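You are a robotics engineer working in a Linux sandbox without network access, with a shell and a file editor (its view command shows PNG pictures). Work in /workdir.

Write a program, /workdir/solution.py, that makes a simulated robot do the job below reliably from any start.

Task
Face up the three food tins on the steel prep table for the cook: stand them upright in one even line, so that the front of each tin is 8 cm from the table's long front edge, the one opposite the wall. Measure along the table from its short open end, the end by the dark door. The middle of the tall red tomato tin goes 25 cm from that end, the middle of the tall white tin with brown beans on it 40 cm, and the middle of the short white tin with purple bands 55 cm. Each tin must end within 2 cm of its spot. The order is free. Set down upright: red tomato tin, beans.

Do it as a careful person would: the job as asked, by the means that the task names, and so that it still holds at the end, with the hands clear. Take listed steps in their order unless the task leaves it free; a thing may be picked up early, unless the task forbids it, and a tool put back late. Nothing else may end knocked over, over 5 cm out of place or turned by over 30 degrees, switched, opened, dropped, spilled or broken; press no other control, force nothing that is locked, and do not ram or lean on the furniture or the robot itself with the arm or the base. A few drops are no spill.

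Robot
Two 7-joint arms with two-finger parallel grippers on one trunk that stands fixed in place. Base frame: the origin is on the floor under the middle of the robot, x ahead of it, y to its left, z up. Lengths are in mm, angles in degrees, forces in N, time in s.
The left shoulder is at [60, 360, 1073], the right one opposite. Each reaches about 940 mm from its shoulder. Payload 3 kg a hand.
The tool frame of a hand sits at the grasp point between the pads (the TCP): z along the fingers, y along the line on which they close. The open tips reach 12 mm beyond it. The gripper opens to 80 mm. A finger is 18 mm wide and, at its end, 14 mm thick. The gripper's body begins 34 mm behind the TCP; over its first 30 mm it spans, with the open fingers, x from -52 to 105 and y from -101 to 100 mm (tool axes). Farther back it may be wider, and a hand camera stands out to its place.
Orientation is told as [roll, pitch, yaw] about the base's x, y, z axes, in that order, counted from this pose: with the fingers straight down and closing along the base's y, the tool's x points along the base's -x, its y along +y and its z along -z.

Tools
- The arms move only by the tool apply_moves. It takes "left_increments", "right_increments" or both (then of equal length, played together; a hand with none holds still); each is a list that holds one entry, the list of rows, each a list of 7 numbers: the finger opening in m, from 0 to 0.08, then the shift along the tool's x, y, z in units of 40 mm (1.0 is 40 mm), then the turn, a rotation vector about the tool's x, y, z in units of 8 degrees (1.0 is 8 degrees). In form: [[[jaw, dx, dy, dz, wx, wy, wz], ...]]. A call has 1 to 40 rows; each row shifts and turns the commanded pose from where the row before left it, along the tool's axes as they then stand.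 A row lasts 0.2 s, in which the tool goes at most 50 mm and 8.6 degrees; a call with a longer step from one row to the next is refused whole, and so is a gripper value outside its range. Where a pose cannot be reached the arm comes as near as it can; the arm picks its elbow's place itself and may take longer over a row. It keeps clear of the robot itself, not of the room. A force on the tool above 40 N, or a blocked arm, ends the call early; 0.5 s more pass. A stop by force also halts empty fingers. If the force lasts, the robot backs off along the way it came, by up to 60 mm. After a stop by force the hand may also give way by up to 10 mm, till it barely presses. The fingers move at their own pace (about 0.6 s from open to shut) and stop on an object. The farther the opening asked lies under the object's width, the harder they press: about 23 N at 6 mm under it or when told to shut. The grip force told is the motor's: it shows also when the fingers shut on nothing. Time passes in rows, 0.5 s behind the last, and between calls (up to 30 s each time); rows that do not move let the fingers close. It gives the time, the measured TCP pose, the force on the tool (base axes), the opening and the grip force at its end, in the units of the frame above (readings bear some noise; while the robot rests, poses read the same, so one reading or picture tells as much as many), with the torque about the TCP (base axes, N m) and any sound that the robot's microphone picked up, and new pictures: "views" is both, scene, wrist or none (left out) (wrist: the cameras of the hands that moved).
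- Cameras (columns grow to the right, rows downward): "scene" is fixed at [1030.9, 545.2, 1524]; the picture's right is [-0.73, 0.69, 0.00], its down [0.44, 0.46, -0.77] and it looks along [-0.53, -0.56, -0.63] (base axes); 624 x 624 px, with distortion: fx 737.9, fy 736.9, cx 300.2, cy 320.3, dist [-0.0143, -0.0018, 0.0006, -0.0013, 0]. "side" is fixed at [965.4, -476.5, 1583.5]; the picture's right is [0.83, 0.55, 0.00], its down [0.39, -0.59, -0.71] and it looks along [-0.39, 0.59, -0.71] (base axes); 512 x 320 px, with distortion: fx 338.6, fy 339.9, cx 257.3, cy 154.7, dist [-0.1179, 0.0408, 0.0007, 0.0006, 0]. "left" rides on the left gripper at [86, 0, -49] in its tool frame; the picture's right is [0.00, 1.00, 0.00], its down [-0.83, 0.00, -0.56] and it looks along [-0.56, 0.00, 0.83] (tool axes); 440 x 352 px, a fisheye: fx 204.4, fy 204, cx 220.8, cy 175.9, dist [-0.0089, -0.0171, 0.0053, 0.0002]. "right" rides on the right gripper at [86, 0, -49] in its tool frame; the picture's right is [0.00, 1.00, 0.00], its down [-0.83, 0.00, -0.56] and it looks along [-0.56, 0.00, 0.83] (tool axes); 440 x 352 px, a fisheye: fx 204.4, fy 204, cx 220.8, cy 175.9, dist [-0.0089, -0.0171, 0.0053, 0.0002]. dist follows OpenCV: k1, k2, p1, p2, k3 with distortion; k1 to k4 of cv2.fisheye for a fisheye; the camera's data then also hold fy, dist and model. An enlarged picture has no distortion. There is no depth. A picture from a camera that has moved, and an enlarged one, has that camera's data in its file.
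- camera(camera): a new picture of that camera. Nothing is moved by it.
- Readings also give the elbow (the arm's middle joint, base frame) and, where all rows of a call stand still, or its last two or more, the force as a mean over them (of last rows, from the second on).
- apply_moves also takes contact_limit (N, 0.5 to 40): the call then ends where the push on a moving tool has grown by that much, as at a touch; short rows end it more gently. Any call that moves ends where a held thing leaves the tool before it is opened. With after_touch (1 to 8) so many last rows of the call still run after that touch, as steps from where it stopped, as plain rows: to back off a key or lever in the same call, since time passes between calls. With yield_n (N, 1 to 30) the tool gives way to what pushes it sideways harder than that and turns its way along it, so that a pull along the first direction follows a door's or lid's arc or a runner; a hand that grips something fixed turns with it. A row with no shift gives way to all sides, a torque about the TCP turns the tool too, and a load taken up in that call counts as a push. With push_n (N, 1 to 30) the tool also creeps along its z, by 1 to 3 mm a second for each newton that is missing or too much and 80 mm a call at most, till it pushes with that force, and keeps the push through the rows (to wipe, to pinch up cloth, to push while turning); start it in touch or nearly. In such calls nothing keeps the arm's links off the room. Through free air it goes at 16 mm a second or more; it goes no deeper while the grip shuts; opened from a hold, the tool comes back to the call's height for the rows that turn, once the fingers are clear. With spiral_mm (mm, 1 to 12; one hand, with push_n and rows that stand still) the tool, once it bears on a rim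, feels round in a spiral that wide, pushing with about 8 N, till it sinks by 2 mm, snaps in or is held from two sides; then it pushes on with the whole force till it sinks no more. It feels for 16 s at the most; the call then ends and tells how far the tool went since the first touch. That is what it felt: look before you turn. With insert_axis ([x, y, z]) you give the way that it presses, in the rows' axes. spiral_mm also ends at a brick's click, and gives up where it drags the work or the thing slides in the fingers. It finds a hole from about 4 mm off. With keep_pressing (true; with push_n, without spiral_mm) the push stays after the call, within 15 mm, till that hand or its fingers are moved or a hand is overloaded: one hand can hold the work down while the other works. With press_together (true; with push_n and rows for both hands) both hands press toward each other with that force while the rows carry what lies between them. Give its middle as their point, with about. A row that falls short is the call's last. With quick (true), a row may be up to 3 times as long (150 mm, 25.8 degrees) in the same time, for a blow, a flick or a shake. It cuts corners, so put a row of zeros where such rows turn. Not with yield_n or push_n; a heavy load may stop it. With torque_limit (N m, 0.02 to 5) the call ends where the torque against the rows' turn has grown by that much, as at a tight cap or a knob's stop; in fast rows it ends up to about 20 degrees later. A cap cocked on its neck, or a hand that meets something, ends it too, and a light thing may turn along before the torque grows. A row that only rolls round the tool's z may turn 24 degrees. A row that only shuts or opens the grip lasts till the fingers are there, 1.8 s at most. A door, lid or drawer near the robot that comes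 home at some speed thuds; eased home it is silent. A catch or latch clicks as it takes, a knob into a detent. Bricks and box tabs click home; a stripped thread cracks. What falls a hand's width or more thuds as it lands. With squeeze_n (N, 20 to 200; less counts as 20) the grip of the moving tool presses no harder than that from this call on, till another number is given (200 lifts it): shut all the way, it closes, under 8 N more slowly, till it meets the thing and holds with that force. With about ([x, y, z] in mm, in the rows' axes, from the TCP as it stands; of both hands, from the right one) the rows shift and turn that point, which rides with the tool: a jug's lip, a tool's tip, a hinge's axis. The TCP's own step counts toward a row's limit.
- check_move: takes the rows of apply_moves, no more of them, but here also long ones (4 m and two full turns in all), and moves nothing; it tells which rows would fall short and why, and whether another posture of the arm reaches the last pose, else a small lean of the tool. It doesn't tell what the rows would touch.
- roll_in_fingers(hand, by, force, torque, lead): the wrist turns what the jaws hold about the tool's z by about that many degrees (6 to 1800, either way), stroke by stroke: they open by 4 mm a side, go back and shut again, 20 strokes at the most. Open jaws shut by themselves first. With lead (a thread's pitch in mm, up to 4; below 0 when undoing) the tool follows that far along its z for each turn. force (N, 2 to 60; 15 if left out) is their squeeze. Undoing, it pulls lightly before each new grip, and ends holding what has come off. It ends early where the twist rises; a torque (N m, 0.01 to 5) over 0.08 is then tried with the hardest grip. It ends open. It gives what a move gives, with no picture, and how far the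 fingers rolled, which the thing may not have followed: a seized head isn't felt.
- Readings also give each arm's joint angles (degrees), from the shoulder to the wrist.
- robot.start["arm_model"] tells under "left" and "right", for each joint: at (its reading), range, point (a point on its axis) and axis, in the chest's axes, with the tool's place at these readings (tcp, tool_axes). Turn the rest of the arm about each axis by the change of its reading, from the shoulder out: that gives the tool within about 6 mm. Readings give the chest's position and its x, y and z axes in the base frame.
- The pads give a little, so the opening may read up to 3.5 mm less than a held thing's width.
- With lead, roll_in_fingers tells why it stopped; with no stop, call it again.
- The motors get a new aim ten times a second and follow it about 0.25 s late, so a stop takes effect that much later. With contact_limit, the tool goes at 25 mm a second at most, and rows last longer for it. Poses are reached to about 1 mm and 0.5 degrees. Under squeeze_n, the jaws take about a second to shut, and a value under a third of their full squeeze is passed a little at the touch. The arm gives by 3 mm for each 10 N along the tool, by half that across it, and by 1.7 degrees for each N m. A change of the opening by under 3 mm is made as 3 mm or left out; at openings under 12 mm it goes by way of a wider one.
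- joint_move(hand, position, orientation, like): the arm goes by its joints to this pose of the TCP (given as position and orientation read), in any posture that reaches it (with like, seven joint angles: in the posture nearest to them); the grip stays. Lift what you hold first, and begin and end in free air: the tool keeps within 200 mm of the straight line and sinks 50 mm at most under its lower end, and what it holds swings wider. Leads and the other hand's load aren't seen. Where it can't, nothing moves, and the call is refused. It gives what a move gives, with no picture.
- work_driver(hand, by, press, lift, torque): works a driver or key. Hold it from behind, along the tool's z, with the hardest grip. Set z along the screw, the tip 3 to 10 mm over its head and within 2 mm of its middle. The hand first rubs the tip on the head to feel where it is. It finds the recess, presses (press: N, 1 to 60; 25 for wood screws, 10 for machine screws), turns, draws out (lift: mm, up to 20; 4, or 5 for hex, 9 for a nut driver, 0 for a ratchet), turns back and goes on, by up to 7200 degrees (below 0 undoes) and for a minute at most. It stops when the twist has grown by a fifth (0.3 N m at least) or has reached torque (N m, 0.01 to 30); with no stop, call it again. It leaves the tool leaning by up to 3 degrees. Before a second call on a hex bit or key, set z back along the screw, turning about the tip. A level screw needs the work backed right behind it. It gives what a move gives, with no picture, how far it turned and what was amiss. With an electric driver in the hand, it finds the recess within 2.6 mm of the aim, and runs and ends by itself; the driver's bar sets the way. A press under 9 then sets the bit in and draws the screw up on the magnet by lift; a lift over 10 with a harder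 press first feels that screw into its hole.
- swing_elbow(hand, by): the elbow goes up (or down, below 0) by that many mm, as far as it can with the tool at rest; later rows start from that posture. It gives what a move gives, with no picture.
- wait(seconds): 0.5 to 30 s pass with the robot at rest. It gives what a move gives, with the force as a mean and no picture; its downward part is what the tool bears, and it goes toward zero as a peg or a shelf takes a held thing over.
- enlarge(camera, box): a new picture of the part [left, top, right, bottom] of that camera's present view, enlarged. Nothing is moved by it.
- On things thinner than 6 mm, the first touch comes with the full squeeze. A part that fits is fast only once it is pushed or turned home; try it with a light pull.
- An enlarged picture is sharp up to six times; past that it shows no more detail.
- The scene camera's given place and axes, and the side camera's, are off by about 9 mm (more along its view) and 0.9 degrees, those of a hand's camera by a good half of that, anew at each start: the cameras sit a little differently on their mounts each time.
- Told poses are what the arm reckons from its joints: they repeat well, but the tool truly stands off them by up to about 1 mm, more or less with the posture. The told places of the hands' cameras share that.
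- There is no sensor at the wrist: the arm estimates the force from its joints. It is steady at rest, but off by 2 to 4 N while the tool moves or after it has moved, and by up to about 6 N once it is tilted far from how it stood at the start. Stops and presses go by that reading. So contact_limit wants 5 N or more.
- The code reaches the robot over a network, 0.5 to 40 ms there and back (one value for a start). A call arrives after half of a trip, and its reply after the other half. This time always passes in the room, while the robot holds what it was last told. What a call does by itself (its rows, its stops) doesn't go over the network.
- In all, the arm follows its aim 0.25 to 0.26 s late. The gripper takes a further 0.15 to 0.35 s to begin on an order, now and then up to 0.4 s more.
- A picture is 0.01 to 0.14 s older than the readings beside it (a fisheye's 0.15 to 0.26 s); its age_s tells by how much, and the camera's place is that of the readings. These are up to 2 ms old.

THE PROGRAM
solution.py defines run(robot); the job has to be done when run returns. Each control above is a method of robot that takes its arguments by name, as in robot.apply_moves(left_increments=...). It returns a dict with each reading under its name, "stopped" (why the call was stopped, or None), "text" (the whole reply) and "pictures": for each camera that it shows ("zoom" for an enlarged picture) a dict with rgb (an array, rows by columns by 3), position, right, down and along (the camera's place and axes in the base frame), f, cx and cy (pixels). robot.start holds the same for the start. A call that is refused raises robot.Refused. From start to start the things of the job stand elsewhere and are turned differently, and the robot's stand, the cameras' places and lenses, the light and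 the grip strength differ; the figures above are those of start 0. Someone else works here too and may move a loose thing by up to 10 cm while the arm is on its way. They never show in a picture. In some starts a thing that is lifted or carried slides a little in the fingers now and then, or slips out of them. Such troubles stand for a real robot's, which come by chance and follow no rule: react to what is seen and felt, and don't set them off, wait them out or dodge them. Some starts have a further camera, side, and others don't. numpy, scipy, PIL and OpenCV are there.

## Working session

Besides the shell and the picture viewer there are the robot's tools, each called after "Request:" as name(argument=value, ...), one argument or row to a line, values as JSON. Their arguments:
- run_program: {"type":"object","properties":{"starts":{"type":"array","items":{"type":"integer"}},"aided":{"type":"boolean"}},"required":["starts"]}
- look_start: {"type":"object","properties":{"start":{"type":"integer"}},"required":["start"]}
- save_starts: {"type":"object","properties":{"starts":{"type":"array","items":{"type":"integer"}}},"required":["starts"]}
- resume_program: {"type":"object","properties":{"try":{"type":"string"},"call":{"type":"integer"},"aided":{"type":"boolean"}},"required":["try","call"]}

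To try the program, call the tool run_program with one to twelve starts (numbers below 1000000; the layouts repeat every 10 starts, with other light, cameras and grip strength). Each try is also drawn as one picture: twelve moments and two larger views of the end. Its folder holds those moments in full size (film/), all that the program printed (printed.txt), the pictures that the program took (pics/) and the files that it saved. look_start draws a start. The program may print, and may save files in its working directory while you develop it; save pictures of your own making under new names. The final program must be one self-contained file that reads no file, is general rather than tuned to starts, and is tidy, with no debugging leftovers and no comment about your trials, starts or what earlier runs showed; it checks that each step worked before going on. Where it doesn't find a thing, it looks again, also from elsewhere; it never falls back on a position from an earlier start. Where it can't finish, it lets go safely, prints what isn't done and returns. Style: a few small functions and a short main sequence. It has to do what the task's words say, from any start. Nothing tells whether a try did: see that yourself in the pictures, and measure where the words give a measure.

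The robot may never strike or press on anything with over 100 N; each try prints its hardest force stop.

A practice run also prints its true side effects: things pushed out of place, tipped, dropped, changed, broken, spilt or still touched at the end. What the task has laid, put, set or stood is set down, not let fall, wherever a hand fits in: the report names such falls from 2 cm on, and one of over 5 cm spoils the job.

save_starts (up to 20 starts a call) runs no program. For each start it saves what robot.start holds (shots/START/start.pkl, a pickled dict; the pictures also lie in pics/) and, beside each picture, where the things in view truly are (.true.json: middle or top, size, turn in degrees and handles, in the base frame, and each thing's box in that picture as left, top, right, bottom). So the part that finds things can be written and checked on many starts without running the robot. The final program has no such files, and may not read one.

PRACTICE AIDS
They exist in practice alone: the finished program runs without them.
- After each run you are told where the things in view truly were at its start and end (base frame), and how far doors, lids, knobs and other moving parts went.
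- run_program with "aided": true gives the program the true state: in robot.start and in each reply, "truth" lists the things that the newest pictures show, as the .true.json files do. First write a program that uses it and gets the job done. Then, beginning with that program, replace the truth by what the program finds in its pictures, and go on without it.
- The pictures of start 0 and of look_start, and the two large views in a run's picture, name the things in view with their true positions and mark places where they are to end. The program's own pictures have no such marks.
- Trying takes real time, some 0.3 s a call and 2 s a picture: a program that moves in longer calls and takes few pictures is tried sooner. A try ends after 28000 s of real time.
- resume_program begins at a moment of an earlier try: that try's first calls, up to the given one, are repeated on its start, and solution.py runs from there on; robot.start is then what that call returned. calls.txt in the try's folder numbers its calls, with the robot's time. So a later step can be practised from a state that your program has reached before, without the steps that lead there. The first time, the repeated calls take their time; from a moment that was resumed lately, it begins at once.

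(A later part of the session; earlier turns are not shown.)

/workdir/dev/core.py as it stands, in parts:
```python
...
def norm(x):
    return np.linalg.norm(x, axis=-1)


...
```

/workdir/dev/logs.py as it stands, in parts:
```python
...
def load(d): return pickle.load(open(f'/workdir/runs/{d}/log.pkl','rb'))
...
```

View /workdir/dev/m.png

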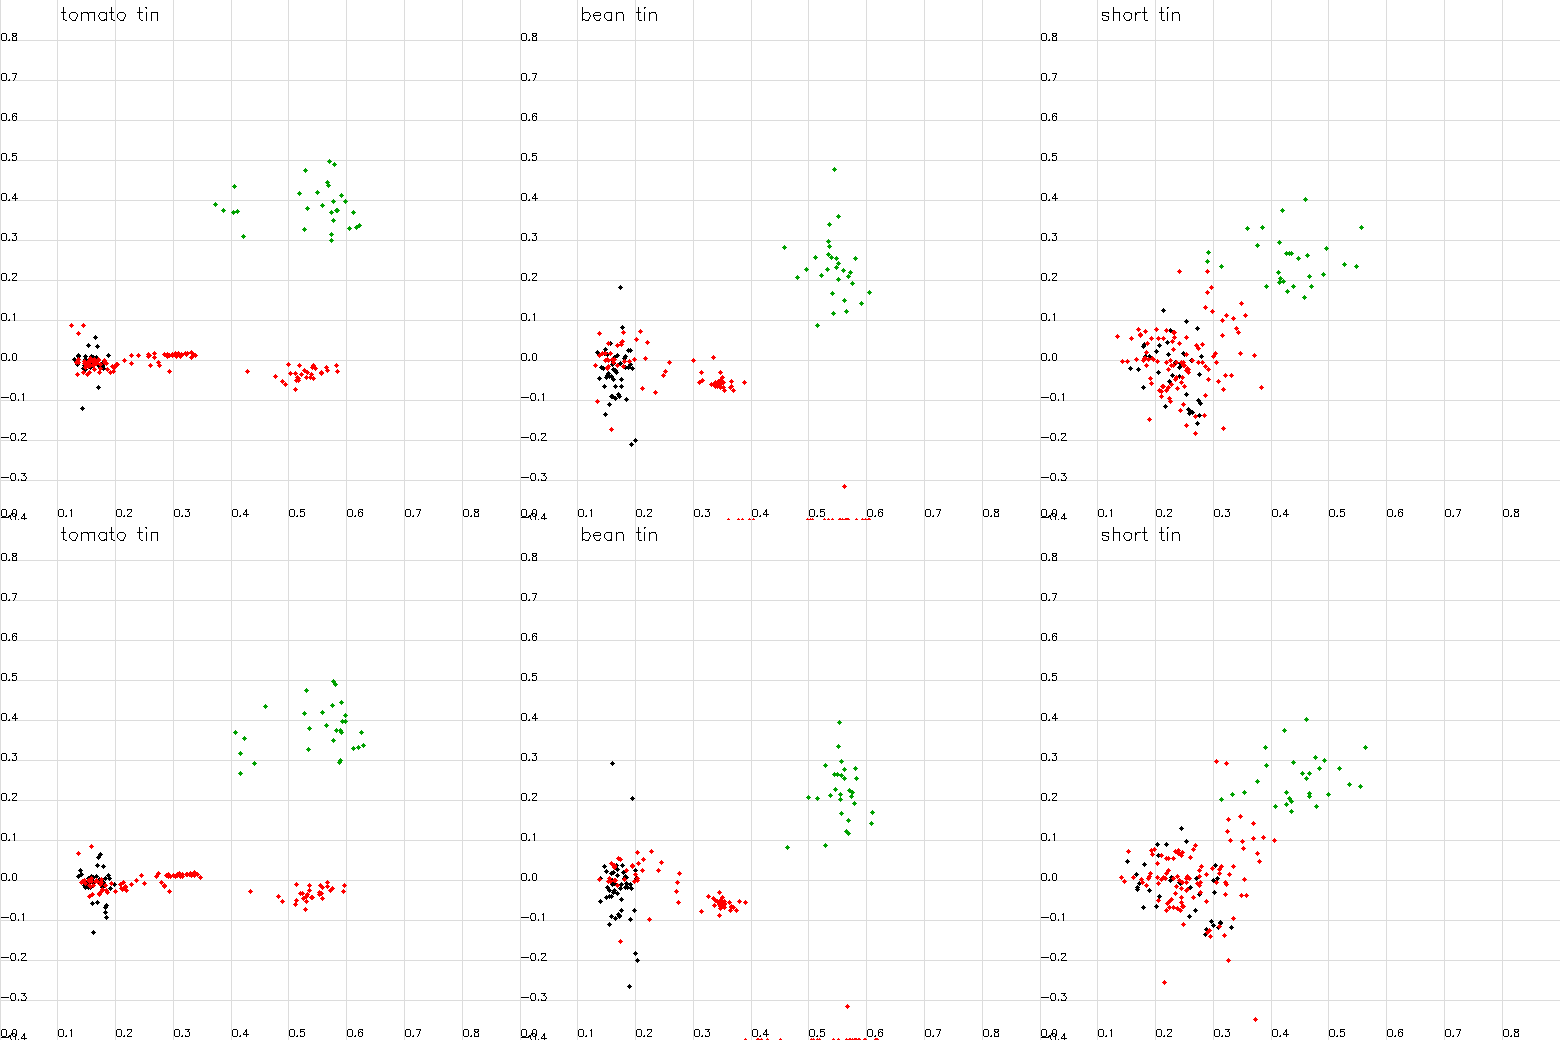

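```bash
cd /workdir/dev; cat > t13.py <<'E'
import pickle,sys,numpy as np
np.set_printoptions(precision=0,suppress=True,linewidth=190)
TN={'tomato tin':'tomatoes tin','bean tin':'fava beans tin','short tin':'tea milk tin'}
for run in sys.argv[1:]:
    log,notes=pickle.load(open(f'/workdir/runs/{run}/log.pkl','rb'));th={}
    for i,(n,k,r,st) in enumerate(log):
        cur=[x for x in notes if x['n']<=i];tgt=TN[cur[-1]['tin']] if cur else None
        for o in r.get('truth',[]):
            if 'centre' in o and o['name'] in th:
                d=np.array(o['centre'])-th[o['name']]['centre']
                if np.linalg.norm(d)>2.5 and not (o['name']==tgt and ('carry' in st or 'move_tin' in st and 'line_up' not in st)):
                    print(run,i,o['name'],'target' if o['name']==tgt else 'OTHER',d,st[-4:])
            th[o['name']]=o
        if r.get('stopped') and 'let_go' not in st: print(run,i,st[-4:],r['stopped'][:90])
E
python t13.py $(cd ../runs; ls -d 006*); python - <<'E'
import pickle,numpy as np
log,notes=pickle.load(open('/workdir/runs/006_start25/log.pkl','rb'))
for i in range(len(log)-75,len(log)-40):
    n,k,r,st=log[i]
    if n=='apply_moves':
        h='left' if 'left_increments' in k else 'right';print(i,h,st[-4:],len(k[h+'_increments'][0]),r[h+'_position'],r[h+'_orientation'],r[h+'_joint angles'])
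print(log[-12][2]['text'])
E
```

```text
006_start20 28 dough ball OTHER [ -1. -65.   1.] ['view_from', 'travel', 'move', 'step']
006_start20 28 dough ball OTHER [58. 34.  0.] ['view_from', 'travel', 'move', 'step']
006_start20 29 dough ball OTHER [-57.  31.  -1.] ['run', 'survey', 'view_from', 'look']
006_start20 29 dough ball OTHER [ -1. -65.   1.] ['run', 'survey', 'view_from', 'look']
006_start20 29 dough ball OTHER [58. 34.  0.] ['run', 'survey', 'view_from', 'look']
006_start20 30 dough ball OTHER [-57.  31.  -1.] ['run', 'survey', 'view_from', 'look']
006_start20 30 dough ball OTHER [ -1. -65.   1.] ['run', 'survey', 'view_from', 'look']
006_start20 30 dough ball OTHER [58. 34.  0.] ['run', 'survey', 'view_from', 'look']
006_start20 31 dough ball OTHER [-58. -34.   0.] ['view_from', 'travel', 'move', 'step']
006_start20 31 dough ball OTHER [ 1. 65. -1.] ['view_from', 'travel', 'move', 'step']
006_start20 31 dough ball OTHER [ 57. -31.   1.] ['view_from', 'travel', 'move', 'step']
006_start20 31 orange half OTHER [70. 80.  0.] ['view_from', 'travel', 'move', 'step']
006_start20 32 dough ball OTHER [-58. -34.   0.] ['run', 'survey', 'view_from', 'look']
006_start20 32 dough ball OTHER [ 1. 65. -1.] ['run', 'survey', 'view_from', 'look']
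006_start20 32 dough ball OTHER [ 57. -31.   1.] ['run', 'survey', 'view_from', 'look']
006_start20 32 orange half OTHER [-70. -80.   0.] ['run', 'survey', 'view_from', 'look']
006_start20 32 orange half OTHER [70. 80.  0.] ['run', 'survey', 'view_from', 'look']
006_start20 33 dough ball OTHER [-58. -34.   0.] ['run', 'survey', 'view_from', 'look']
006_start20 33 dough ball OTHER [ 1. 65. -1.] ['run', 'survey', 'view_from', 'look']
006_start20 33 dough ball OTHER [ 57. -31.   1.] ['run', 'survey', 'view_from', 'look']
006_start20 33 orange half OTHER [-70. -80.   0.] ['run', 'survey', 'view_from', 'look']
006_start20 33 orange half OTHER [70. 80.  0.] ['run', 'survey', 'view_from', 'look']
006_start20 35 dough ball OTHER [-57.  31.  -1.] ['line_up', 'travel', 'move', 'step']
006_start20 35 dough ball OTHER [ -1. -65.   1.] ['line_up', 'travel', 'move', 'step']
006_start20 35 dough ball OTHER [58. 34.  0.] ['line_up', 'travel', 'move', 'step']
006_start20 36 tomatoes tin target [20. 49.  0.] ['move_tin', 'line_up', 'move', 'step']
006_start20 36 dough ball OTHER [-57.  31.  -1.] ['move_tin', 'line_up', 'move', 'step']
006_start20 36 dough ball OTHER [ -1. -65.   1.] ['move_tin', 'line_up', 'move', 'step']
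006_start20 36 dough ball OTHER [58. 34.  0.] ['move_tin', 'line_up', 'move', 'step']
006_start20 37 dough ball OTHER [-57.  31.  -1.] ['run', 'move_tin', 'line_up', 'look']
006_start20 37 dough ball OTHER [ -1. -65.   1.] ['run', 'move_tin', 'line_up', 'look']
006_start20 37 dough ball OTHER [58. 34.  0.] ['run', 'move_tin', 'line_up', 'look']
006_start20 38 dough ball OTHER [-57.  31.  -1.] ['run', 'move_tin', 'line_up', 'look']
006_start20 38 dough ball OTHER [ -1. -65.   1.] ['run', 'move_tin', 'line_up', 'look']
006_start20 38 dough ball OTHER [58. 34.  0.] ['run', 'move_tin', 'line_up', 'look']
006_start20 39 dough ball OTHER [-57.  31.  -1.] ['travel', 'rise', 'move', 'step']
006_start20 39 dough ball OTHER [ -1. -65.   1.] ['travel', 'rise', 'move', 'step']
006_start20 39 dough ball OTHER [58. 34.  0.] ['travel', 'rise', 'move', 'step']
006_start20 40 dough ball OTHER [-57.  31.  -1.] ['line_up', 'travel', 'move', 'step']
006_start20 41 dough ball OTHER [ 57. -31.   1.] ['move_tin', 'line_up', 'move', 'step']
006_start20 41 dough ball OTHER [-58. -34.   0.] ['move_tin', 'line_up', 'move', 'step']
006_start20 42 dough ball OTHER [ 1. 65. -1.] ['run', 'move_tin', 'line_up', 'look']
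006_start20 42 dough ball OTHER [ 57. -31.   1.] ['run', 'move_tin', 'line_up', 'look']
006_start20 42 dough ball OTHER [-58. -34.   0.] ['run', 'move_tin', 'line_up', 'look']
006_start20 43 dough ball OTHER [ 1. 65. -1.] ['run', 'move_tin', 'line_up', 'look']
006_start20 43 dough ball OTHER [ 57. -31.   1.] ['run', 'move_tin', 'line_up', 'look']
006_start20 43 dough ball OTHER [-58. -34.   0.] ['run', 'move_tin', 'line_up', 'look']
006_start20 44 dough ball OTHER [ 1. 65. -1.] ['move_tin', 'line_up', 'move', 'step']
006_start20 44 dough ball OTHER [ 57. -31.   1.] ['move_tin', 'line_up', 'move', 'step']
006_start20 45 dough ball OTHER [-57.  31.  -1.] ['run', 'move_tin', 'line_up', 'look']
006_start20 45 dough ball OTHER [ 57. -31.   1.] ['run', 'move_tin', 'line_up', 'look']
006_start20 46 dough ball OTHER [-57.  31.  -1.] ['run', 'move_tin', 'line_up', 'look']
006_start20 46 dough ball OTHER [ 57. -31.   1.] ['run', 'move_tin', 'line_up', 'look']
006_start20 47 dough ball OTHER [-57.  31.  -1.] ['run', 'move_tin', 'move', 'step']
006_start20 47 dough ball OTHER [ 57. -31.   1.] ['run', 'move_tin', 'move', 'step']
006_start20 47 dough ball OTHER [-58. -34.   0.] ['run', 'move_tin', 'move', 'step']
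006_start20 48 dough ball OTHER [ 1. 65. -1.] ['run', 'move_tin', 'grip', 'step']
006_start20 48 dough ball OTHER [ 57. -31.   1.] ['run', 'move_tin', 'grip', 'step']
006_start20 48 dough ball OTHER [-58. -34.   0.] ['run', 'move_tin', 'grip', 'step']
006_start20 49 dough ball OTHER [ 1. 65. -1.] ['move_tin', 'carry', 'move', 'step']
006_start20 49 dough ball OTHER [ 57. -31.   1.] ['move_tin', 'carry', 'move', 'step']
006_start20 49 dough ball OTHER [-58. -34.   0.] ['move_tin', 'carry', 'move', 'step']
006_start20 50 dough ball OTHER [ 1. 65. -1.] ['run', 'move_tin', 'carry', 'look']
006_start20 50 dough ball OTHER [ 57. -31.   1.] ['run', 'move_tin', 'carry', 'look']
006_start20 50 dough ball OTHER [-58. -34.   0.] ['run', 'move_tin', 'carry', 'look']
006_start20 51 dough ball OTHER [ 1. 65. -1.] ['run', 'move_tin', 'carry', 'look']
006_start20 51 dough ball OTHER [ 57. -31.   1.] ['run', 'move_tin', 'carry', 'look']
006_start20 51 dough ball OTHER [-58. -34.   0.] ['run', 'move_tin', 'carry', 'look']
006_start21 41 dough ball OTHER [62. 17.  1.] ['run', 'move_tin', 'move', 'step']
006_start21 42 dough ball OTHER [-62. -17.  -1.] ['run', 'move_tin', 'grip', 'step']
006_start21 42 dough ball OTHER [62. 17.  1.] ['run', 'move_tin', 'grip', 'step']
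006_start21 43 dough ball OTHER [-62. -17.  -1.] ['move_tin', 'carry', 'move', 'step']
006_start21 90 dough ball OTHER [ 45. -47.   1.] ['line_up', 'travel', 'move', 'step']
006_start21 90 dough ball OTHER [17. 64.  0.] ['line_up', 'travel', 'move', 'step']
006_start21 91 dough ball OTHER [-62. -17.  -1.] ['move_tin', 'line_up', 'move', 'step']
006_start21 91 dough ball OTHER [ 45. -47.   1.] ['move_tin', 'line_up', 'move', 'step']
006_start21 91 dough ball OTHER [17. 64.  0.] ['move_tin', 'line_up', 'move', 'step']
006_start21 92 dough ball OTHER [-62. -17.  -1.] ['run', 'move_tin', 'line_up', 'look']
006_start21 92 dough ball OTHER [ 45. -47.   1.] ['run', 'move_tin', 'line_up', 'look']
006_start21 92 dough ball OTHER [17. 64.  0.] ['run', 'move_tin', 'line_up', 'look']
006_start21 93 dough ball OTHER [-62. -17.  -1.] ['run', 'move_tin', 'line_up', 'look']
006_start21 93 dough ball OTHER [ 45. -47.   1.] ['run', 'move_tin', 'line_up', 'look']
006_start21 93 dough ball OTHER [17. 64.  0.] ['run', 'move_tin', 'line_up', 'look']
006_start21 94 dough ball OTHER [-62. -17.  -1.] ['move_tin', 'line_up', 'move', 'step']
006_start21 94 dough ball OTHER [ 45. -47.   1.] ['move_tin', 'line_up', 'move', 'step']
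006_start21 94 dough ball OTHER [17. 64.  0.] ['move_tin', 'line_up', 'move', 'step']
006_start21 95 dough ball OTHER [-62. -17.  -1.] ['run', 'move_tin', 'line_up', 'look']
006_start21 95 dough ball OTHER [ 45. -47.   1.] ['run', 'move_tin', 'line_up', 'look']
006_start21 95 dough ball OTHER [17. 64.  0.] ['run', 'move_tin', 'line_up', 'look']
006_start21 96 dough ball OTHER [-62. -17.  -1.] ['run', 'move_tin', 'line_up', 'look']
006_start21 96 dough ball OTHER [ 45. -47.   1.] ['run', 'move_tin', 'line_up', 'look']
006_start21 96 dough ball OTHER [17. 64.  0.] ['run', 'move_tin', 'line_up', 'look']
006_start21 97 dough ball OTHER [-62. -17.  -1.] ['run', 'move_tin', 'move', 'step']
006_start21 97 dough ball OTHER [ 45. -47.   1.] ['run', 'move_tin', 'move', 'step']
006_start21 97 dough ball OTHER [17. 64.  0.] ['run', 'move_tin', 'move', 'step']
006_start21 98 dough ball OTHER [-62. -17.  -1.] ['run', 'move_tin', 'grip', 'step']
006_start21 98 dough ball OTHER [ 45. -47.   1.] ['run', 'move_tin', 'grip', 'step']
006_start21 98 dough ball OTHER [17. 64.  0.] ['run', 'move_tin', 'grip', 'step']
006_start21 99 dough ball OTHER [-62. -17.  -1.] ['move_tin', 'carry', 'move', 'step']
006_start21 99 dough ball OTHER [ 45. -47.   1.] ['move_tin', 'carry', 'move', 'step']
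006_start21 99 dough ball OTHER [17. 64.  0.] ['move_tin', 'carry', 'move', 'step']
006_start21 100 dough ball OTHER [-62. -17.  -1.] ['run', 'move_tin', 'carry', 'look']
006_start21 100 dough ball OTHER [ 45. -47.   1.] ['run', 'move_tin', 'carry', 'look']
006_start21 100 dough ball OTHER [17. 64.  0.] ['run', 'move_tin', 'carry', 'look']
006_start21 101 dough ball OTHER [-62. -17.  -1.] ['run', 'move_tin', 'carry', 'look']
006_start21 101 dough ball OTHER [ 45. -47.   1.] ['run', 'move_tin', 'carry', 'look']
006_start21 101 dough ball OTHER [17. 64.  0.] ['run', 'move_tin', 'carry', 'look']
006_start21 102 dough ball OTHER [-62. -17.  -1.] ['run', 'move_tin', 'let_go', 'step']
006_start21 102 dough ball OTHER [ 45. -47.   1.] ['run', 'move_tin', 'let_go', 'step']
006_start21 102 dough ball OTHER [17. 64.  0.] ['run', 'move_tin', 'let_go', 'step']
006_start21 103 dough ball OTHER [-62. -17.  -1.] ['move_tin', 'let_go', 'grip', 'step']
006_start21 103 dough ball OTHER [ 45. -47.   1.] ['move_tin', 'let_go', 'grip', 'step']
006_start21 103 dough ball OTHER [17. 64.  0.] ['move_tin', 'let_go', 'grip', 'step']
006_start21 104 dough ball OTHER [-62. -17.  -1.] ['let_go', 'rise', 'move', 'step']
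006_start21 104 dough ball OTHER [ 45. -47.   1.] ['let_go', 'rise', 'move', 'step']
006_start21 104 dough ball OTHER [17. 64.  0.] ['let_go', 'rise', 'move', 'step']
006_start21 105 dough ball OTHER [-62. -17.  -1.] ['run', 'run', 'move_tin', 'look']
006_start21 105 dough ball OTHER [ 45. -47.   1.] ['run', 'run', 'move_tin', 'look']
006_start21 105 dough ball OTHER [17. 64.  0.] ['run', 'run', 'move_tin', 'look']
006_start21 106 dough ball OTHER [-62. -17.  -1.] ['run', 'run', 'move_tin', 'look']
006_start21 106 dough ball OTHER [ 45. -47.   1.] ['run', 'run', 'move_tin', 'look']
006_start21 106 dough ball OTHER [17. 64.  0.] ['run', 'run', 'move_tin', 'look']
006_start21 107 dough ball OTHER [-62. -17.  -1.] ['park', 'rise', 'move', 'step']
006_start21 107 dough ball OTHER [ 45. -47.   1.] ['park', 'rise', 'move', 'step']
006_start21 107 dough ball OTHER [17. 64.  0.] ['park', 'rise', 'move', 'step']
006_start21 158 dough ball OTHER [-62. -17.  -1.] ['line_up', 'travel', 'move', 'step']
006_start21 158 dough ball OTHER [ 45. -47.   1.] ['line_up', 'travel', 'move', 'step']
006_start21 158 dough ball OTHER [17. 64.  0.] ['line_up', 'travel', 'move', 'step']
006_start21 159 dough ball OTHER [-62. -17.  -1.] ['move_tin', 'line_up', 'move', 'step']
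006_start21 159 dough ball OTHER [ 45. -47.   1.] ['move_tin', 'line_up', 'move', 'step']
006_start21 159 dough ball OTHER [17. 64.  0.] ['move_tin', 'line_up', 'move', 'step']
006_start21 160 dough ball OTHER [-62. -17.  -1.] ['run', 'move_tin', 'line_up', 'look']
006_start21 160 dough ball OTHER [ 45. -47.   1.] ['run', 'move_tin', 'line_up', 'look']
006_start21 160 dough ball OTHER [17. 64.  0.] ['run', 'move_tin', 'line_up', 'look']
006_start21 161 dough ball OTHER [-62. -17.  -1.] ['run', 'move_tin', 'line_up', 'look']
006_start21 161 dough ball OTHER [ 45. -47.   1.] ['run', 'move_tin', 'line_up', 'look']
006_start21 161 dough ball OTHER [17. 64.  0.] ['run', 'move_tin', 'line_up', 'look']
006_start21 162 dough ball OTHER [-62. -17.  -1.] ['move_tin', 'line_up', 'move', 'step']
006_start21 162 dough ball OTHER [ 45. -47.   1.] ['move_tin', 'line_up', 'move', 'step']
006_start21 162 dough ball OTHER [17. 64.  0.] ['move_tin', 'line_up', 'move', 'step']
006_start21 163 dough ball OTHER [-62. -17.  -1.] ['run', 'move_tin', 'line_up', 'look']
006_start21 163 dough ball OTHER [ 45. -47.   1.] ['run', 'move_tin', 'line_up', 'look']
006_start21 163 dough ball OTHER [17. 64.  0.] ['run', 'move_tin', 'line_up', 'look']
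006_start21 164 dough ball OTHER [-62. -17.  -1.] ['run', 'move_tin', 'line_up', 'look']
006_start21 164 dough ball OTHER [ 45. -47.   1.] ['run', 'move_tin', 'line_up', 'look']
006_start21 164 dough ball OTHER [17. 64.  0.] ['run', 'move_tin', 'line_up', 'look']
006_start21 165 dough ball OTHER [-62. -17.  -1.] ['run', 'move_tin', 'move', 'step']
006_start21 165 dough ball OTHER [ 45. -47.   1.] ['run', 'move_tin', 'move', 'step']
006_start21 165 dough ball OTHER [17. 64.  0.] ['run', 'move_tin', 'move', 'step']
006_start21 166 dough ball OTHER [-62. -17.  -1.] ['run', 'move_tin', 'grip', 'step']
006_start21 166 dough ball OTHER [ 45. -47.   1.] ['run', 'move_tin', 'grip', 'step']
006_start21 166 dough ball OTHER [17. 64.  0.] ['run', 'move_tin', 'grip', 'step']
006_start21 167 dough ball OTHER [-62. -17.  -1.] ['move_tin', 'carry', 'move', 'step']
006_start21 167 dough ball OTHER [ 45. -47.   1.] ['move_tin', 'carry', 'move', 'step']
006_start21 167 dough ball OTHER [17. 64.  0.] ['move_tin', 'carry', 'move', 'step']
006_start21 168 dough ball OTHER [-62. -17.  -1.] ['run', 'move_tin', 'carry', 'look']
006_start21 168 dough ball OTHER [ 45. -47.   1.] ['run', 'move_tin', 'carry', 'look']
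006_start21 168 dough ball OTHER [17. 64.  0.] ['run', 'move_tin', 'carry', 'look']
006_start21 169 dough ball OTHER [-62. -17.  -1.] ['run', 'move_tin', 'carry', 'look']
006_start21 169 dough ball OTHER [ 45. -47.   1.] ['run', 'move_tin', 'carry', 'look']
006_start21 169 dough ball OTHER [17. 64.  0.] ['run', 'move_tin', 'carry', 'look']
006_start21 170 dough ball OTHER [-62. -17.  -1.] ['run', 'move_tin', 'let_go', 'step']
006_start21 170 dough ball OTHER [ 45. -47.   1.] ['run', 'move_tin', 'let_go', 'step']
006_start21 170 dough ball OTHER [17. 64.  0.] ['run', 'move_tin', 'let_go', 'step']
006_start21 171 dough ball OTHER [-62. -17.  -1.] ['move_tin', 'let_go', 'grip', 'step']
006_start21 171 dough ball OTHER [ 45. -47.   1.] ['move_tin', 'let_go', 'grip', 'step']
006_start21 171 dough ball OTHER [17. 64.  0.] ['move_tin', 'let_go', 'grip', 'step']
006_start21 172 dough ball OTHER [-62. -17.  -1.] ['let_go', 'rise', 'move', 'step']
006_start21 172 dough ball OTHER [ 45. -47.   1.] ['let_go', 'rise', 'move', 'step']
006_start21 172 dough ball OTHER [17. 64.  0.] ['let_go', 'rise', 'move', 'step']
006_start21 173 dough ball OTHER [-62. -17.  -1.] ['run', 'run', 'move_tin', 'look']
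006_start21 173 dough ball OTHER [ 45. -47.   1.] ['run', 'run', 'move_tin', 'look']
006_start21 173 dough ball OTHER [17. 64.  0.] ['run', 'run', 'move_tin', 'look']
006_start21 174 dough ball OTHER [-62. -17.  -1.] ['run', 'run', 'move_tin', 'look']
< truncated lines 175-1377 >
....] ['run', 'survey', 'view_from', 'look']
006_start29 31 dough ball OTHER [-46.  47.  -1.] ['view_from', 'travel', 'move', 'step']
006_start29 35 tomatoes tin target [ 2. 68.  0.] ['move_tin', 'line_up', 'move', 'step']
006_start29 35 dough ball OTHER [62. 17.  1.] ['move_tin', 'line_up', 'move', 'step']
006_start29 36 dough ball OTHER [-62. -17.  -1.] ['run', 'move_tin', 'line_up', 'look']
006_start29 36 dough ball OTHER [62. 17.  1.] ['run', 'move_tin', 'line_up', 'look']
006_start29 37 dough ball OTHER [-62. -17.  -1.] ['run', 'move_tin', 'line_up', 'look']
006_start29 37 dough ball OTHER [62. 17.  1.] ['run', 'move_tin', 'line_up', 'look']
006_start29 38 dough ball OTHER [-62. -17.  -1.] ['travel', 'rise', 'move', 'step']
006_start29 194 dough ball OTHER [ 46. -47.   1.] ['line_up', 'travel', 'move', 'step']
006_start29 194 dough ball OTHER [16. 64.  0.] ['line_up', 'travel', 'move', 'step']
006_start29 195 dough ball OTHER [-62. -17.  -1.] ['move_tin', 'line_up', 'move', 'step']
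006_start29 195 dough ball OTHER [ 46. -47.   1.] ['move_tin', 'line_up', 'move', 'step']
006_start29 195 dough ball OTHER [16. 64.  0.] ['move_tin', 'line_up', 'move', 'step']
006_start29 196 dough ball OTHER [-62. -17.  -1.] ['run', 'move_tin', 'line_up', 'look']
006_start29 196 dough ball OTHER [ 46. -47.   1.] ['run', 'move_tin', 'line_up', 'look']
006_start29 196 dough ball OTHER [16. 64.  0.] ['run', 'move_tin', 'line_up', 'look']
006_start29 197 dough ball OTHER [-62. -17.  -1.] ['run', 'move_tin', 'line_up', 'look']
006_start29 197 dough ball OTHER [ 46. -47.   1.] ['run', 'move_tin', 'line_up', 'look']
006_start29 197 dough ball OTHER [16. 64.  0.] ['run', 'move_tin', 'line_up', 'look']
006_start29 197 orange half OTHER [   8. -106.    0.] ['run', 'move_tin', 'line_up', 'look']
006_start29 198 dough ball OTHER [-62. -17.  -1.] ['move_tin', 'line_up', 'move', 'step']
006_start29 198 dough ball OTHER [ 46. -47.   1.] ['move_tin', 'line_up', 'move', 'step']
006_start29 198 dough ball OTHER [16. 64.  0.] ['move_tin', 'line_up', 'move', 'step']
006_start29 198 orange half OTHER [ -8. 106.   0.] ['move_tin', 'line_up', 'move', 'step']
006_start29 198 orange half OTHER [   8. -106.    0.] ['move_tin', 'line_up', 'move', 'step']
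006_start29 199 dough ball OTHER [-62. -17.  -1.] ['run', 'move_tin', 'line_up', 'look']
006_start29 199 dough ball OTHER [ 46. -47.   1.] ['run', 'move_tin', 'line_up', 'look']
006_start29 199 dough ball OTHER [16. 64.  0.] ['run', 'move_tin', 'line_up', 'look']
006_start29 199 orange half OTHER [ -8. 106.   0.] ['run', 'move_tin', 'line_up', 'look']
006_start29 199 orange half OTHER [   8. -106.    0.] ['run', 'move_tin', 'line_up', 'look']
006_start29 200 dough ball OTHER [-62. -17.  -1.] ['run', 'move_tin', 'line_up', 'look']
006_start29 200 dough ball OTHER [ 46. -47.   1.] ['run', 'move_tin', 'line_up', 'look']
006_start29 200 dough ball OTHER [16. 64.  0.] ['run', 'move_tin', 'line_up', 'look']
006_start29 200 orange half OTHER [ -8. 106.   0.] ['run', 'move_tin', 'line_up', 'look']
006_start29 200 orange half OTHER [   8. -106.    0.] ['run', 'move_tin', 'line_up', 'look']
006_start29 201 dough ball OTHER [-62. -17.  -1.] ['move_tin', 'line_up', 'move', 'step']
006_start29 201 dough ball OTHER [ 46. -47.   1.] ['move_tin', 'line_up', 'move', 'step']
006_start29 201 dough ball OTHER [16. 64.  0.] ['move_tin', 'line_up', 'move', 'step']
006_start29 201 orange half OTHER [ -8. 106.   0.] ['move_tin', 'line_up', 'move', 'step']
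006_start29 201 orange half OTHER [   8. -106.    0.] ['move_tin', 'line_up', 'move', 'step']
006_start29 202 dough ball OTHER [-62. -17.  -1.] ['run', 'move_tin', 'line_up', 'look']
006_start29 202 dough ball OTHER [ 46. -47.   1.] ['run', 'move_tin', 'line_up', 'look']
006_start29 202 dough ball OTHER [16. 64.  0.] ['run', 'move_tin', 'line_up', 'look']
006_start29 202 orange half OTHER [ -8. 106.   0.] ['run', 'move_tin', 'line_up', 'look']
006_start29 202 orange half OTHER [   8. -106.    0.] ['run', 'move_tin', 'line_up', 'look']
006_start29 203 dough ball OTHER [-62. -17.  -1.] ['run', 'move_tin', 'line_up', 'look']
006_start29 203 dough ball OTHER [ 46. -47.   1.] ['run', 'move_tin', 'line_up', 'look']
006_start29 203 dough ball OTHER [16. 64.  0.] ['run', 'move_tin', 'line_up', 'look']
006_start29 203 orange half OTHER [ -8. 106.   0.] ['run', 'move_tin', 'line_up', 'look']
006_start29 203 orange half OTHER [   8. -106.    0.] ['run', 'move_tin', 'line_up', 'look']
006_start29 204 dough ball OTHER [-62. -17.  -1.] ['run', 'move_tin', 'move', 'step']
006_start29 204 dough ball OTHER [ 46. -47.   1.] ['run', 'move_tin', 'move', 'step']
006_start29 204 dough ball OTHER [16. 64.  0.] ['run', 'move_tin', 'move', 'step']
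006_start29 204 orange half OTHER [ -8. 106.   0.] ['run', 'move_tin', 'move', 'step']
006_start29 204 orange half OTHER [   8. -106.    0.] ['run', 'move_tin', 'move', 'step']
006_start29 205 dough ball OTHER [-62. -17.  -1.] ['run', 'move_tin', 'grip', 'step']
006_start29 205 dough ball OTHER [ 46. -47.   1.] ['run', 'move_tin', 'grip', 'step']
006_start29 205 dough ball OTHER [16. 64.  0.] ['run', 'move_tin', 'grip', 'step']
006_start29 205 orange half OTHER [ -8. 106.   0.] ['run', 'move_tin', 'grip', 'step']
006_start29 205 orange half OTHER [   8. -106.    0.] ['run', 'move_tin', 'grip', 'step']
006_start29 206 dough ball OTHER [-62. -17.  -1.] ['move_tin', 'carry', 'move', 'step']
006_start29 206 dough ball OTHER [ 46. -47.   1.] ['move_tin', 'carry', 'move', 'step']
006_start29 206 dough ball OTHER [16. 64.  0.] ['move_tin', 'carry', 'move', 'step']
006_start29 206 orange half OTHER [ -8. 106.   0.] ['move_tin', 'carry', 'move', 'step']
006_start29 206 orange half OTHER [   8. -106.    0.] ['move_tin', 'carry', 'move', 'step']
006_start29 207 dough ball OTHER [-62. -17.  -1.] ['run', 'move_tin', 'carry', 'look']
006_start29 207 dough ball OTHER [ 46. -47.   1.] ['run', 'move_tin', 'carry', 'look']
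006_start29 207 dough ball OTHER [16. 64.  0.] ['run', 'move_tin', 'carry', 'look']
006_start29 207 orange half OTHER [ -8. 106.   0.] ['run', 'move_tin', 'carry', 'look']
006_start29 207 orange half OTHER [   8. -106.    0.] ['run', 'move_tin', 'carry', 'look']
006_start29 208 dough ball OTHER [-62. -17.  -1.] ['run', 'move_tin', 'carry', 'look']
006_start29 208 dough ball OTHER [ 46. -47.   1.] ['run', 'move_tin', 'carry', 'look']
006_start29 208 dough ball OTHER [16. 64.  0.] ['run', 'move_tin', 'carry', 'look']
006_start29 208 orange half OTHER [ -8. 106.   0.] ['run', 'move_tin', 'carry', 'look']
006_start29 208 orange half OTHER [   8. -106.    0.] ['run', 'move_tin', 'carry', 'look']
006_start29 209 dough ball OTHER [-62. -17.  -1.] ['move_tin', 'carry', 'move', 'step']
006_start29 209 dough ball OTHER [ 46. -47.   1.] ['move_tin', 'carry', 'move', 'step']
006_start29 209 dough ball OTHER [16. 64.  0.] ['move_tin', 'carry', 'move', 'step']
006_start29 209 orange half OTHER [ -8. 106.   0.] ['move_tin', 'carry', 'move', 'step']
006_start29 210 dough ball OTHER [-62. -17.  -1.] ['run', 'move_tin', 'carry', 'look']
006_start29 210 dough ball OTHER [ 46. -47.   1.] ['run', 'move_tin', 'carry', 'look']
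006_start29 210 dough ball OTHER [16. 64.  0.] ['run', 'move_tin', 'carry', 'look']
006_start29 211 dough ball OTHER [-62. -17.  -1.] ['run', 'move_tin', 'carry', 'look']
006_start29 211 dough ball OTHER [ 46. -47.   1.] ['run', 'move_tin', 'carry', 'look']
006_start29 211 dough ball OTHER [16. 64.  0.] ['run', 'move_tin', 'carry', 'look']
006_start29 212 dough ball OTHER [-62. -17.  -1.] ['move_tin', 'carry', 'move', 'step']
006_start29 212 dough ball OTHER [ 46. -47.   1.] ['move_tin', 'carry', 'move', 'step']
006_start29 212 dough ball OTHER [16. 64.  0.] ['move_tin', 'carry', 'move', 'step']
006_start29 213 dough ball OTHER [-62. -17.  -1.] ['run', 'move_tin', 'carry', 'look']
006_start29 213 dough ball OTHER [ 46. -47.   1.] ['run', 'move_tin', 'carry', 'look']
006_start29 213 dough ball OTHER [16. 64.  0.] ['run', 'move_tin', 'carry', 'look']
006_start29 214 dough ball OTHER [-62. -17.  -1.] ['run', 'move_tin', 'carry', 'look']
006_start29 214 dough ball OTHER [ 46. -47.   1.] ['run', 'move_tin', 'carry', 'look']
006_start29 214 dough ball OTHER [16. 64.  0.] ['run', 'move_tin', 'carry', 'look']
006_start29 215 dough ball OTHER [-62. -17.  -1.] ['move_tin', 'carry', 'move', 'step']
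006_start29 215 dough ball OTHER [ 46. -47.   1.] ['move_tin', 'carry', 'move', 'step']
006_start29 215 dough ball OTHER [16. 64.  0.] ['move_tin', 'carry', 'move', 'step']
006_start29 216 dough ball OTHER [-62. -17.  -1.] ['run', 'move_tin', 'carry', 'look']
006_start29 216 dough ball OTHER [ 46. -47.   1.] ['run', 'move_tin', 'carry', 'look']
006_start29 216 dough ball OTHER [16. 64.  0.] ['run', 'move_tin', 'carry', 'look']
006_start29 217 dough ball OTHER [-62. -17.  -1.] ['run', 'move_tin', 'carry', 'look']
006_start29 217 dough ball OTHER [ 46. -47.   1.] ['run', 'move_tin', 'carry', 'look']
006_start29 217 dough ball OTHER [16. 64.  0.] ['run', 'move_tin', 'carry', 'look']
006_start29 218 dough ball OTHER [-62. -17.  -1.] ['move_tin', 'carry', 'move', 'step']
006_start29 280 dough ball OTHER [ 46. -47.   1.] ['view_from', 'travel', 'move', 'step']
006_start29 281 dough ball OTHER [-46.  47.  -1.] ['run', 'survey', 'view_from', 'look']
006_start29 281 dough ball OTHER [ 46. -47.   1.] ['run', 'survey', 'view_from', 'look']
006_start29 282 dough ball OTHER [-46.  47.  -1.] ['run', 'survey', 'view_from', 'look']
006_start29 282 dough ball OTHER [ 46. -47.   1.] ['run', 'survey', 'view_from', 'look']
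006_start29 283 dough ball OTHER [-46.  47.  -1.] ['view_from', 'travel', 'move', 'step']
006_start29 333 dough ball OTHER [ 46. -47.   1.] ['view_from', 'travel', 'move', 'step']
006_start29 334 dough ball OTHER [-46.  47.  -1.] ['run', 'survey', 'view_from', 'look']
006_start29 334 dough ball OTHER [ 46. -47.   1.] ['run', 'survey', 'view_from', 'look']
006_start29 335 dough ball OTHER [-46.  47.  -1.] ['run', 'survey', 'view_from', 'look']
006_start29 335 dough ball OTHER [ 46. -47.   1.] ['run', 'survey', 'view_from', 'look']
006_start29 336 dough ball OTHER [-46.  47.  -1.] ['view_from', 'travel', 'move', 'step']
006_start29 336 dough ball OTHER [ 46. -47.   1.] ['view_from', 'travel', 'move', 'step']
006_start29 337 dough ball OTHER [-46.  47.  -1.] ['run', 'survey', 'view_from', 'look']
006_start29 337 dough ball OTHER [ 46. -47.   1.] ['run', 'survey', 'view_from', 'look']
006_start29 338 dough ball OTHER [-46.  47.  -1.] ['run', 'survey', 'view_from', 'look']
006_start29 338 dough ball OTHER [ 46. -47.   1.] ['run', 'survey', 'view_from', 'look']
006_start29 361 dough ball OTHER [-46.  47.  -1.] ['view_from', 'travel', 'move', 'step']
006_start29 387 dough ball OTHER [ 46. -47.   1.] ['view_from', 'travel', 'move', 'step']
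006_start29 388 dough ball OTHER [-46.  47.  -1.] ['run', 'survey', 'view_from', 'look']
006_start29 388 dough ball OTHER [ 46. -47.   1.] ['run', 'survey', 'view_from', 'look']
006_start29 389 dough ball OTHER [-46.  47.  -1.] ['run', 'survey', 'view_from', 'look']
006_start29 389 dough ball OTHER [ 46. -47.   1.] ['run', 'survey', 'view_from', 'look']
006_start29 390 dough ball OTHER [-46.  47.  -1.] ['view_from', 'travel', 'move', 'step']
006_start29 390 dough ball OTHER [ 46. -47.   1.] ['view_from', 'travel', 'move', 'step']
006_start29 391 dough ball OTHER [-46.  47.  -1.] ['run', 'survey', 'view_from', 'look']
006_start29 391 dough ball OTHER [ 46. -47.   1.] ['run', 'survey', 'view_from', 'look']
006_start29 392 dough ball OTHER [-46.  47.  -1.] ['run', 'survey', 'view_from', 'look']
006_start29 392 dough ball OTHER [ 46. -47.   1.] ['run', 'survey', 'view_from', 'look']
006_start29 412 dough ball OTHER [-46.  47.  -1.] ['view_from', 'travel', 'move', 'step']
006_start29 443 dough ball OTHER [ 46. -47.   1.] ['view_from', 'travel', 'move', 'step']
006_start29 444 dough ball OTHER [-46.  47.  -1.] ['run', 'survey', 'view_from', 'look']
006_start29 444 dough ball OTHER [ 46. -47.   1.] ['run', 'survey', 'view_from', 'look']
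006_start29 445 dough ball OTHER [-46.  47.  -1.] ['run', 'survey', 'view_from', 'look']
006_start29 445 dough ball OTHER [ 46. -47.   1.] ['run', 'survey', 'view_from', 'look']
006_start29 446 dough ball OTHER [-46.  47.  -1.] ['view_from', 'travel', 'move', 'step']
405 right ['view_from', 'travel', 'move', 'step'] 4 [648.0, -201.4, 1130.7] [-0.1, 9.7, -0.1] [-35.3, 27.5, 62.9, 87.0, -19.9, 89.2, 28.8]
408 right ['view_from', 'travel', 'move', 'step'] 5 [746.9, -353.1, 1130.2] [-0.3, 10.1, 0.4] [-26.8, 44.1, 51.2, 56.0, -30.8, 102.3, 13.3]
411 right ['view_from', 'travel', 'move', 'step'] 5 [649.6, -503.0, 1129.4] [0.3, 10.2, 0.3] [-61.0, 26.1, 60.4, 87.0, -22.4, 90.4, 0.5]
414 right ['travel', 'park', 'move', 'step'] 10 [298.6, -478.2, 1248.1] [-0.1, -0.6, 0.1] [-66.3, -57.8, 20.8, 134.9, 18.2, 100.2, -51.4]
415 left ['view_from', 'travel', 'move', 'step'] 10 [645.4, 347.6, 1127.9] [0.1, 10.2, 0.5] [118.0, -42.5, -92.8, 91.2, -37.9, 96.3, 27.4]
418 left ['view_from', 'travel', 'move', 'step'] 5 [728.8, 201.8, 1128.6] [0.2, 10.0, 0.2] [158.9, -52.3, -109.7, 55.8, -43.6, 105.7, 31.7]
421 left ['view_from', 'travel', 'move', 'step'] 5 [647.2, 47.1, 1129.8] [-0.1, 10.3, 0.3] [163.8, -50.7, -103.2, 67.3, -41.2, 101.4, 49.6]
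424 left ['travel', 'park', 'move', 'step'] 15 [299.7, 479.1, 1249.2] [-0.2, -0.1, 0.0] [66.5, -83.1, -31.2, 129.4, -39.1, 125.3, 37.1]
425 right ['view_from', 'travel', 'move', 'step'] 14 [705.3, -122.3, 1123.4] [0.1, 10.4, -0.2] [-126.9, -52.2, 109.9, 56.5, 48.7, 107.0, 1.3]
428 right ['view_from', 'travel', 'move', 'step'] 4 [647.7, -252.9, 1130.3] [0.2, 10.1, 0.4] [-110.5, -41.8, 95.8, 87.9, 39.1, 97.4, -15.2]
431 right ['view_from', 'travel', 'move', 'step'] 5 [746.1, -402.6, 1130.8] [0.1, 10.1, 0.5] [-150.6, -52.2, 110.7, 54.4, 44.5, 106.9, -22.0]
434 right ['view_from', 'travel', 'move', 'step'] 5 [648.0, -553.6, 1129.6] [0.1, 9.9, 0.4] [-142.5, -43.6, 99.4, 82.8, 36.4, 96.3, -41.5]
437 right ['travel', 'park', 'move', 'step'] 10 [301.1, -479.9, 1249.9] [0.1, -0.3, 0.1] [-83.4, -63.4, 27.4, 133.1, 25.7, 105.9, -62.9]
t: 706.8
left_position: [645.6, 156.5, 1130.2]
left_orientation: [0.1, 10.1, 0.0]
left_force: [0.8, -0.1, 3.0]
left_wrist_torque: [0.03, 0.06, -0.22]
left_opening: 80.1
left_finger_force: 0.1
left_joint angles: [143.4, -57.6, -86.2, 80.7, -50.7, 104.9, 49.1]
left_elbow: [321.0, 450.8, 1247.2]
right_position: [300.6, -479.8, 1250.1]
right_orientation: [0.1, 0.0, 0.1]
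right_force: [-1.0, 0.1, -0.6]
right_wrist_torque: [0.04, 0.05, 0.1]
right_opening: 79.7
right_finger_force: 0.1
right_joint angles: [-82.9, -63.1, 27.3, 132.9, 25.3, 105.8, -62.5]
right_elbow: [67.0, -108.0, 1280.8]
left joints allow a turn about the tool's z of: [260.0, -80.0]
chest position: [-0.2, -0.0, 1072.8]
chest axes: [[1.0, 0.0001, 0.0001], [-0.0001, 1.0, 0.0002], [-0.0001, -0.0002, 1.0]]
```

```bash
cd /workdir/dev; sed -i "s/if 'centre' in o and o\['name'\] in th:/if 'centre' in o and o['name'] in th and not o['name'].startswith(('dough','orange','lemon','egg')):/" t13.py; python t13.py $(cd ../runs; ls -d 006*) | cut -c1-150 | head -30; python - <<'E'
import pickle,numpy as np
for s in (22,25,26):
    log,notes=pickle.load(open(f'/workdir/runs/006_start{s}/log.pkl','rb'));print(s);c=0
    for i,(n,k,r,st) in enumerate(log):
        if n=='apply_moves' and 'park' in st and 'rise' not in st and c<9:
            c+=1;h='left' if 'left_increments' in k else 'right';print(i,h,np.round(r[h+'_joint angles']).astype(int),np.round(r[h+'_elbow']).astype(int))
for s in range(20,30):
    log,notes=pickle.load(open(f'/workdir/runs/006_start{s}/log.pkl','rb'))
    print(s,[ (int(min(r[h+'_elbow'][2] for n,k,r,st in log if h+'_elbow' in r)),int(max(abs(r[h+'_joint angles'][2]) for n,k,r,st in log if h+'_elbow' in r))) for h in('left','right')],np.round(log[0][2]['left_joint angles']),np.round(log[0][2]['right_joint angles']))
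E
```

```text
006_start20 36 tomatoes tin target [20. 49.  0.] ['move_tin', 'line_up', 'move', 'step']
006_start25 95 fava beans tin OTHER [33. -6.  0.] ['move_tin', 'carry', 'move', 'step']
006_start25 98 fava beans tin OTHER [ 55. -14.   0.] ['move_tin', 'carry', 'move', 'step']
006_start25 101 steel tumbler OTHER [ 7. 42.  3.] ['move_tin', 'carry', 'move', 'step']
006_start25 104 steel tumbler OTHER [ 1. -6. -3.] ['move_tin', 'carry', 'move', 'step']
006_start25 191 ['move_tin', 'carry', 'move', 'step'] stopped in row 4 (left hand): the held thing left the tool; the commanded pose is now the 
006_start26 68 fava beans tin target [29. 78.  0.] ['move_tin', 'line_up', 'move', 'step']
006_start28 35 tomatoes tin target [-24. -94.   0.] ['move_tin', 'line_up', 'move', 'step']
006_start29 35 tomatoes tin target [ 2. 68.  0.] ['move_tin', 'line_up', 'move', 'step']
22
3 right [ -6 -52 -12 135  -9  97 -14] [-142 -356 1329]
7 left [  4 -54 -17 134 -14  99  -8] [-149  398 1321]
11 right [ -6 -52 -11 135  -9  97 -14] [-140 -354 1331]
24 left [-11 -52  -8 135  -7  97 -17] [-139  332 1331]
127 right [-54 -53  15 134  12  98 -44] [ -42 -180 1326]
131 left [-12 -52  -8 135  -6  96 -18] [-136  330 1332]
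138 right [-44 -52  10 135   8  97 -37] [ -73 -211 1332]
142 left [-12 -52  -8 135  -6  97 -18] [-138  332 1331]
152 right [-47 -53  11 135   9  97 -40] [ -65 -200 1329]
25
3 right [  2 -54 -16 135 -13  98  -9] [-149 -391 1322]
7 left [ -1 -54 -14 135 -11  98 -11] [-147  376 1325]
11 right [  2 -54 -16 134 -13  98  -9] [-147 -390 1324]
24 left [ 12 -56 -20 134 -17 100  -3] [-150  433 1312]
34 right [ -8 -52 -10 135  -8  97 -15] [-140 -347 1331]
139 left [  1 -54 -15 135 -12  98 -10] [-148  387 1323]
152 right [-21 -51  -3 136  -2  96 -23] [-124 -294 1334]
227 left [ 19 -59 -23 134 -20 102   2] [-150  466 1300]
258 right [-23 -51  -2 136  -2  95 -24] [-122 -288 1335]
26
3 right [-10 -52 -10 135  -7  96 -17] [-138 -339 1332]
7 left [ 10 -56 -20 134 -16 100  -4] [-150  426 1314]
11 right [-10 -52  -9 135  -7  96 -16] [-138 -339 1332]
15 left [ 10 -56 -20 134 -16 100  -5] [-150  424 1315]
225 right [-35 -51   5 135   4  96 -32] [ -94 -243 1336]
229 left [  9 -55 -19 134 -16  99  -5] [-149  420 1317]
266 right [-42 -52   9 135   7  97 -36] [ -77 -218 1333]
20 [(1229, 19), (1285, 13)] [  2. -10.   3. 118.   1.  72.   5.] [  8. -16.   9. 122.   2.  73.  16.]
21 [(1272, 111), (1197, 123)] [ 13.  -5.   5. 114.   0.  71.  18.] [  4. -11.   4. 115.   1.  76.   8.]
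22 [(1310, 58), (1180, 112)] [ 20.  -8.   5. 120.   1.  69.  25.] [  2. -14.   4. 120.   1.  74.   6.]
23 [(1271, 51), (1235, 45)] [  6.  -5.   4. 107.   0.  78.  11.] [  6.  -1.   5. 108.   0.  73.  10.]
24 [(1237, 118), (1201, 120)] [  7. -24.   8. 128.   3.  75.  14.] [ 11. -20.   9. 128.   3.  72.  18.]
25 [(1163, 119), (1243, 112)] [ 13. -19.   8. 126.   3.  72.  20.] [ 14.  -5.   5. 118.   0.  68.  19.]
26 [(1313, 19), (1311, 64)] [36. 11.  4. 87. -1. 82. 40.] [ -8. -48.  -4. 143.  -3.  85. -10.]
27 [(1325, 34), (1213, 61)] [ 14.  -2.   5. 103.   0.  78.  19.] [  8. -24.   7. 139.   3.  66.  13.]
28 [(1187, 83), (1118, 106)] [ 19.  -6.   6. 109.   1.  77.  24.] [  5. -19.   9. 120.   3.  79.  13.]
29 [(1242, 117), (1207, 119)] [  7. -15.   9. 124.   2.  70.  15.] [  2. -14.   5. 125.   1.  69.   6.]
```

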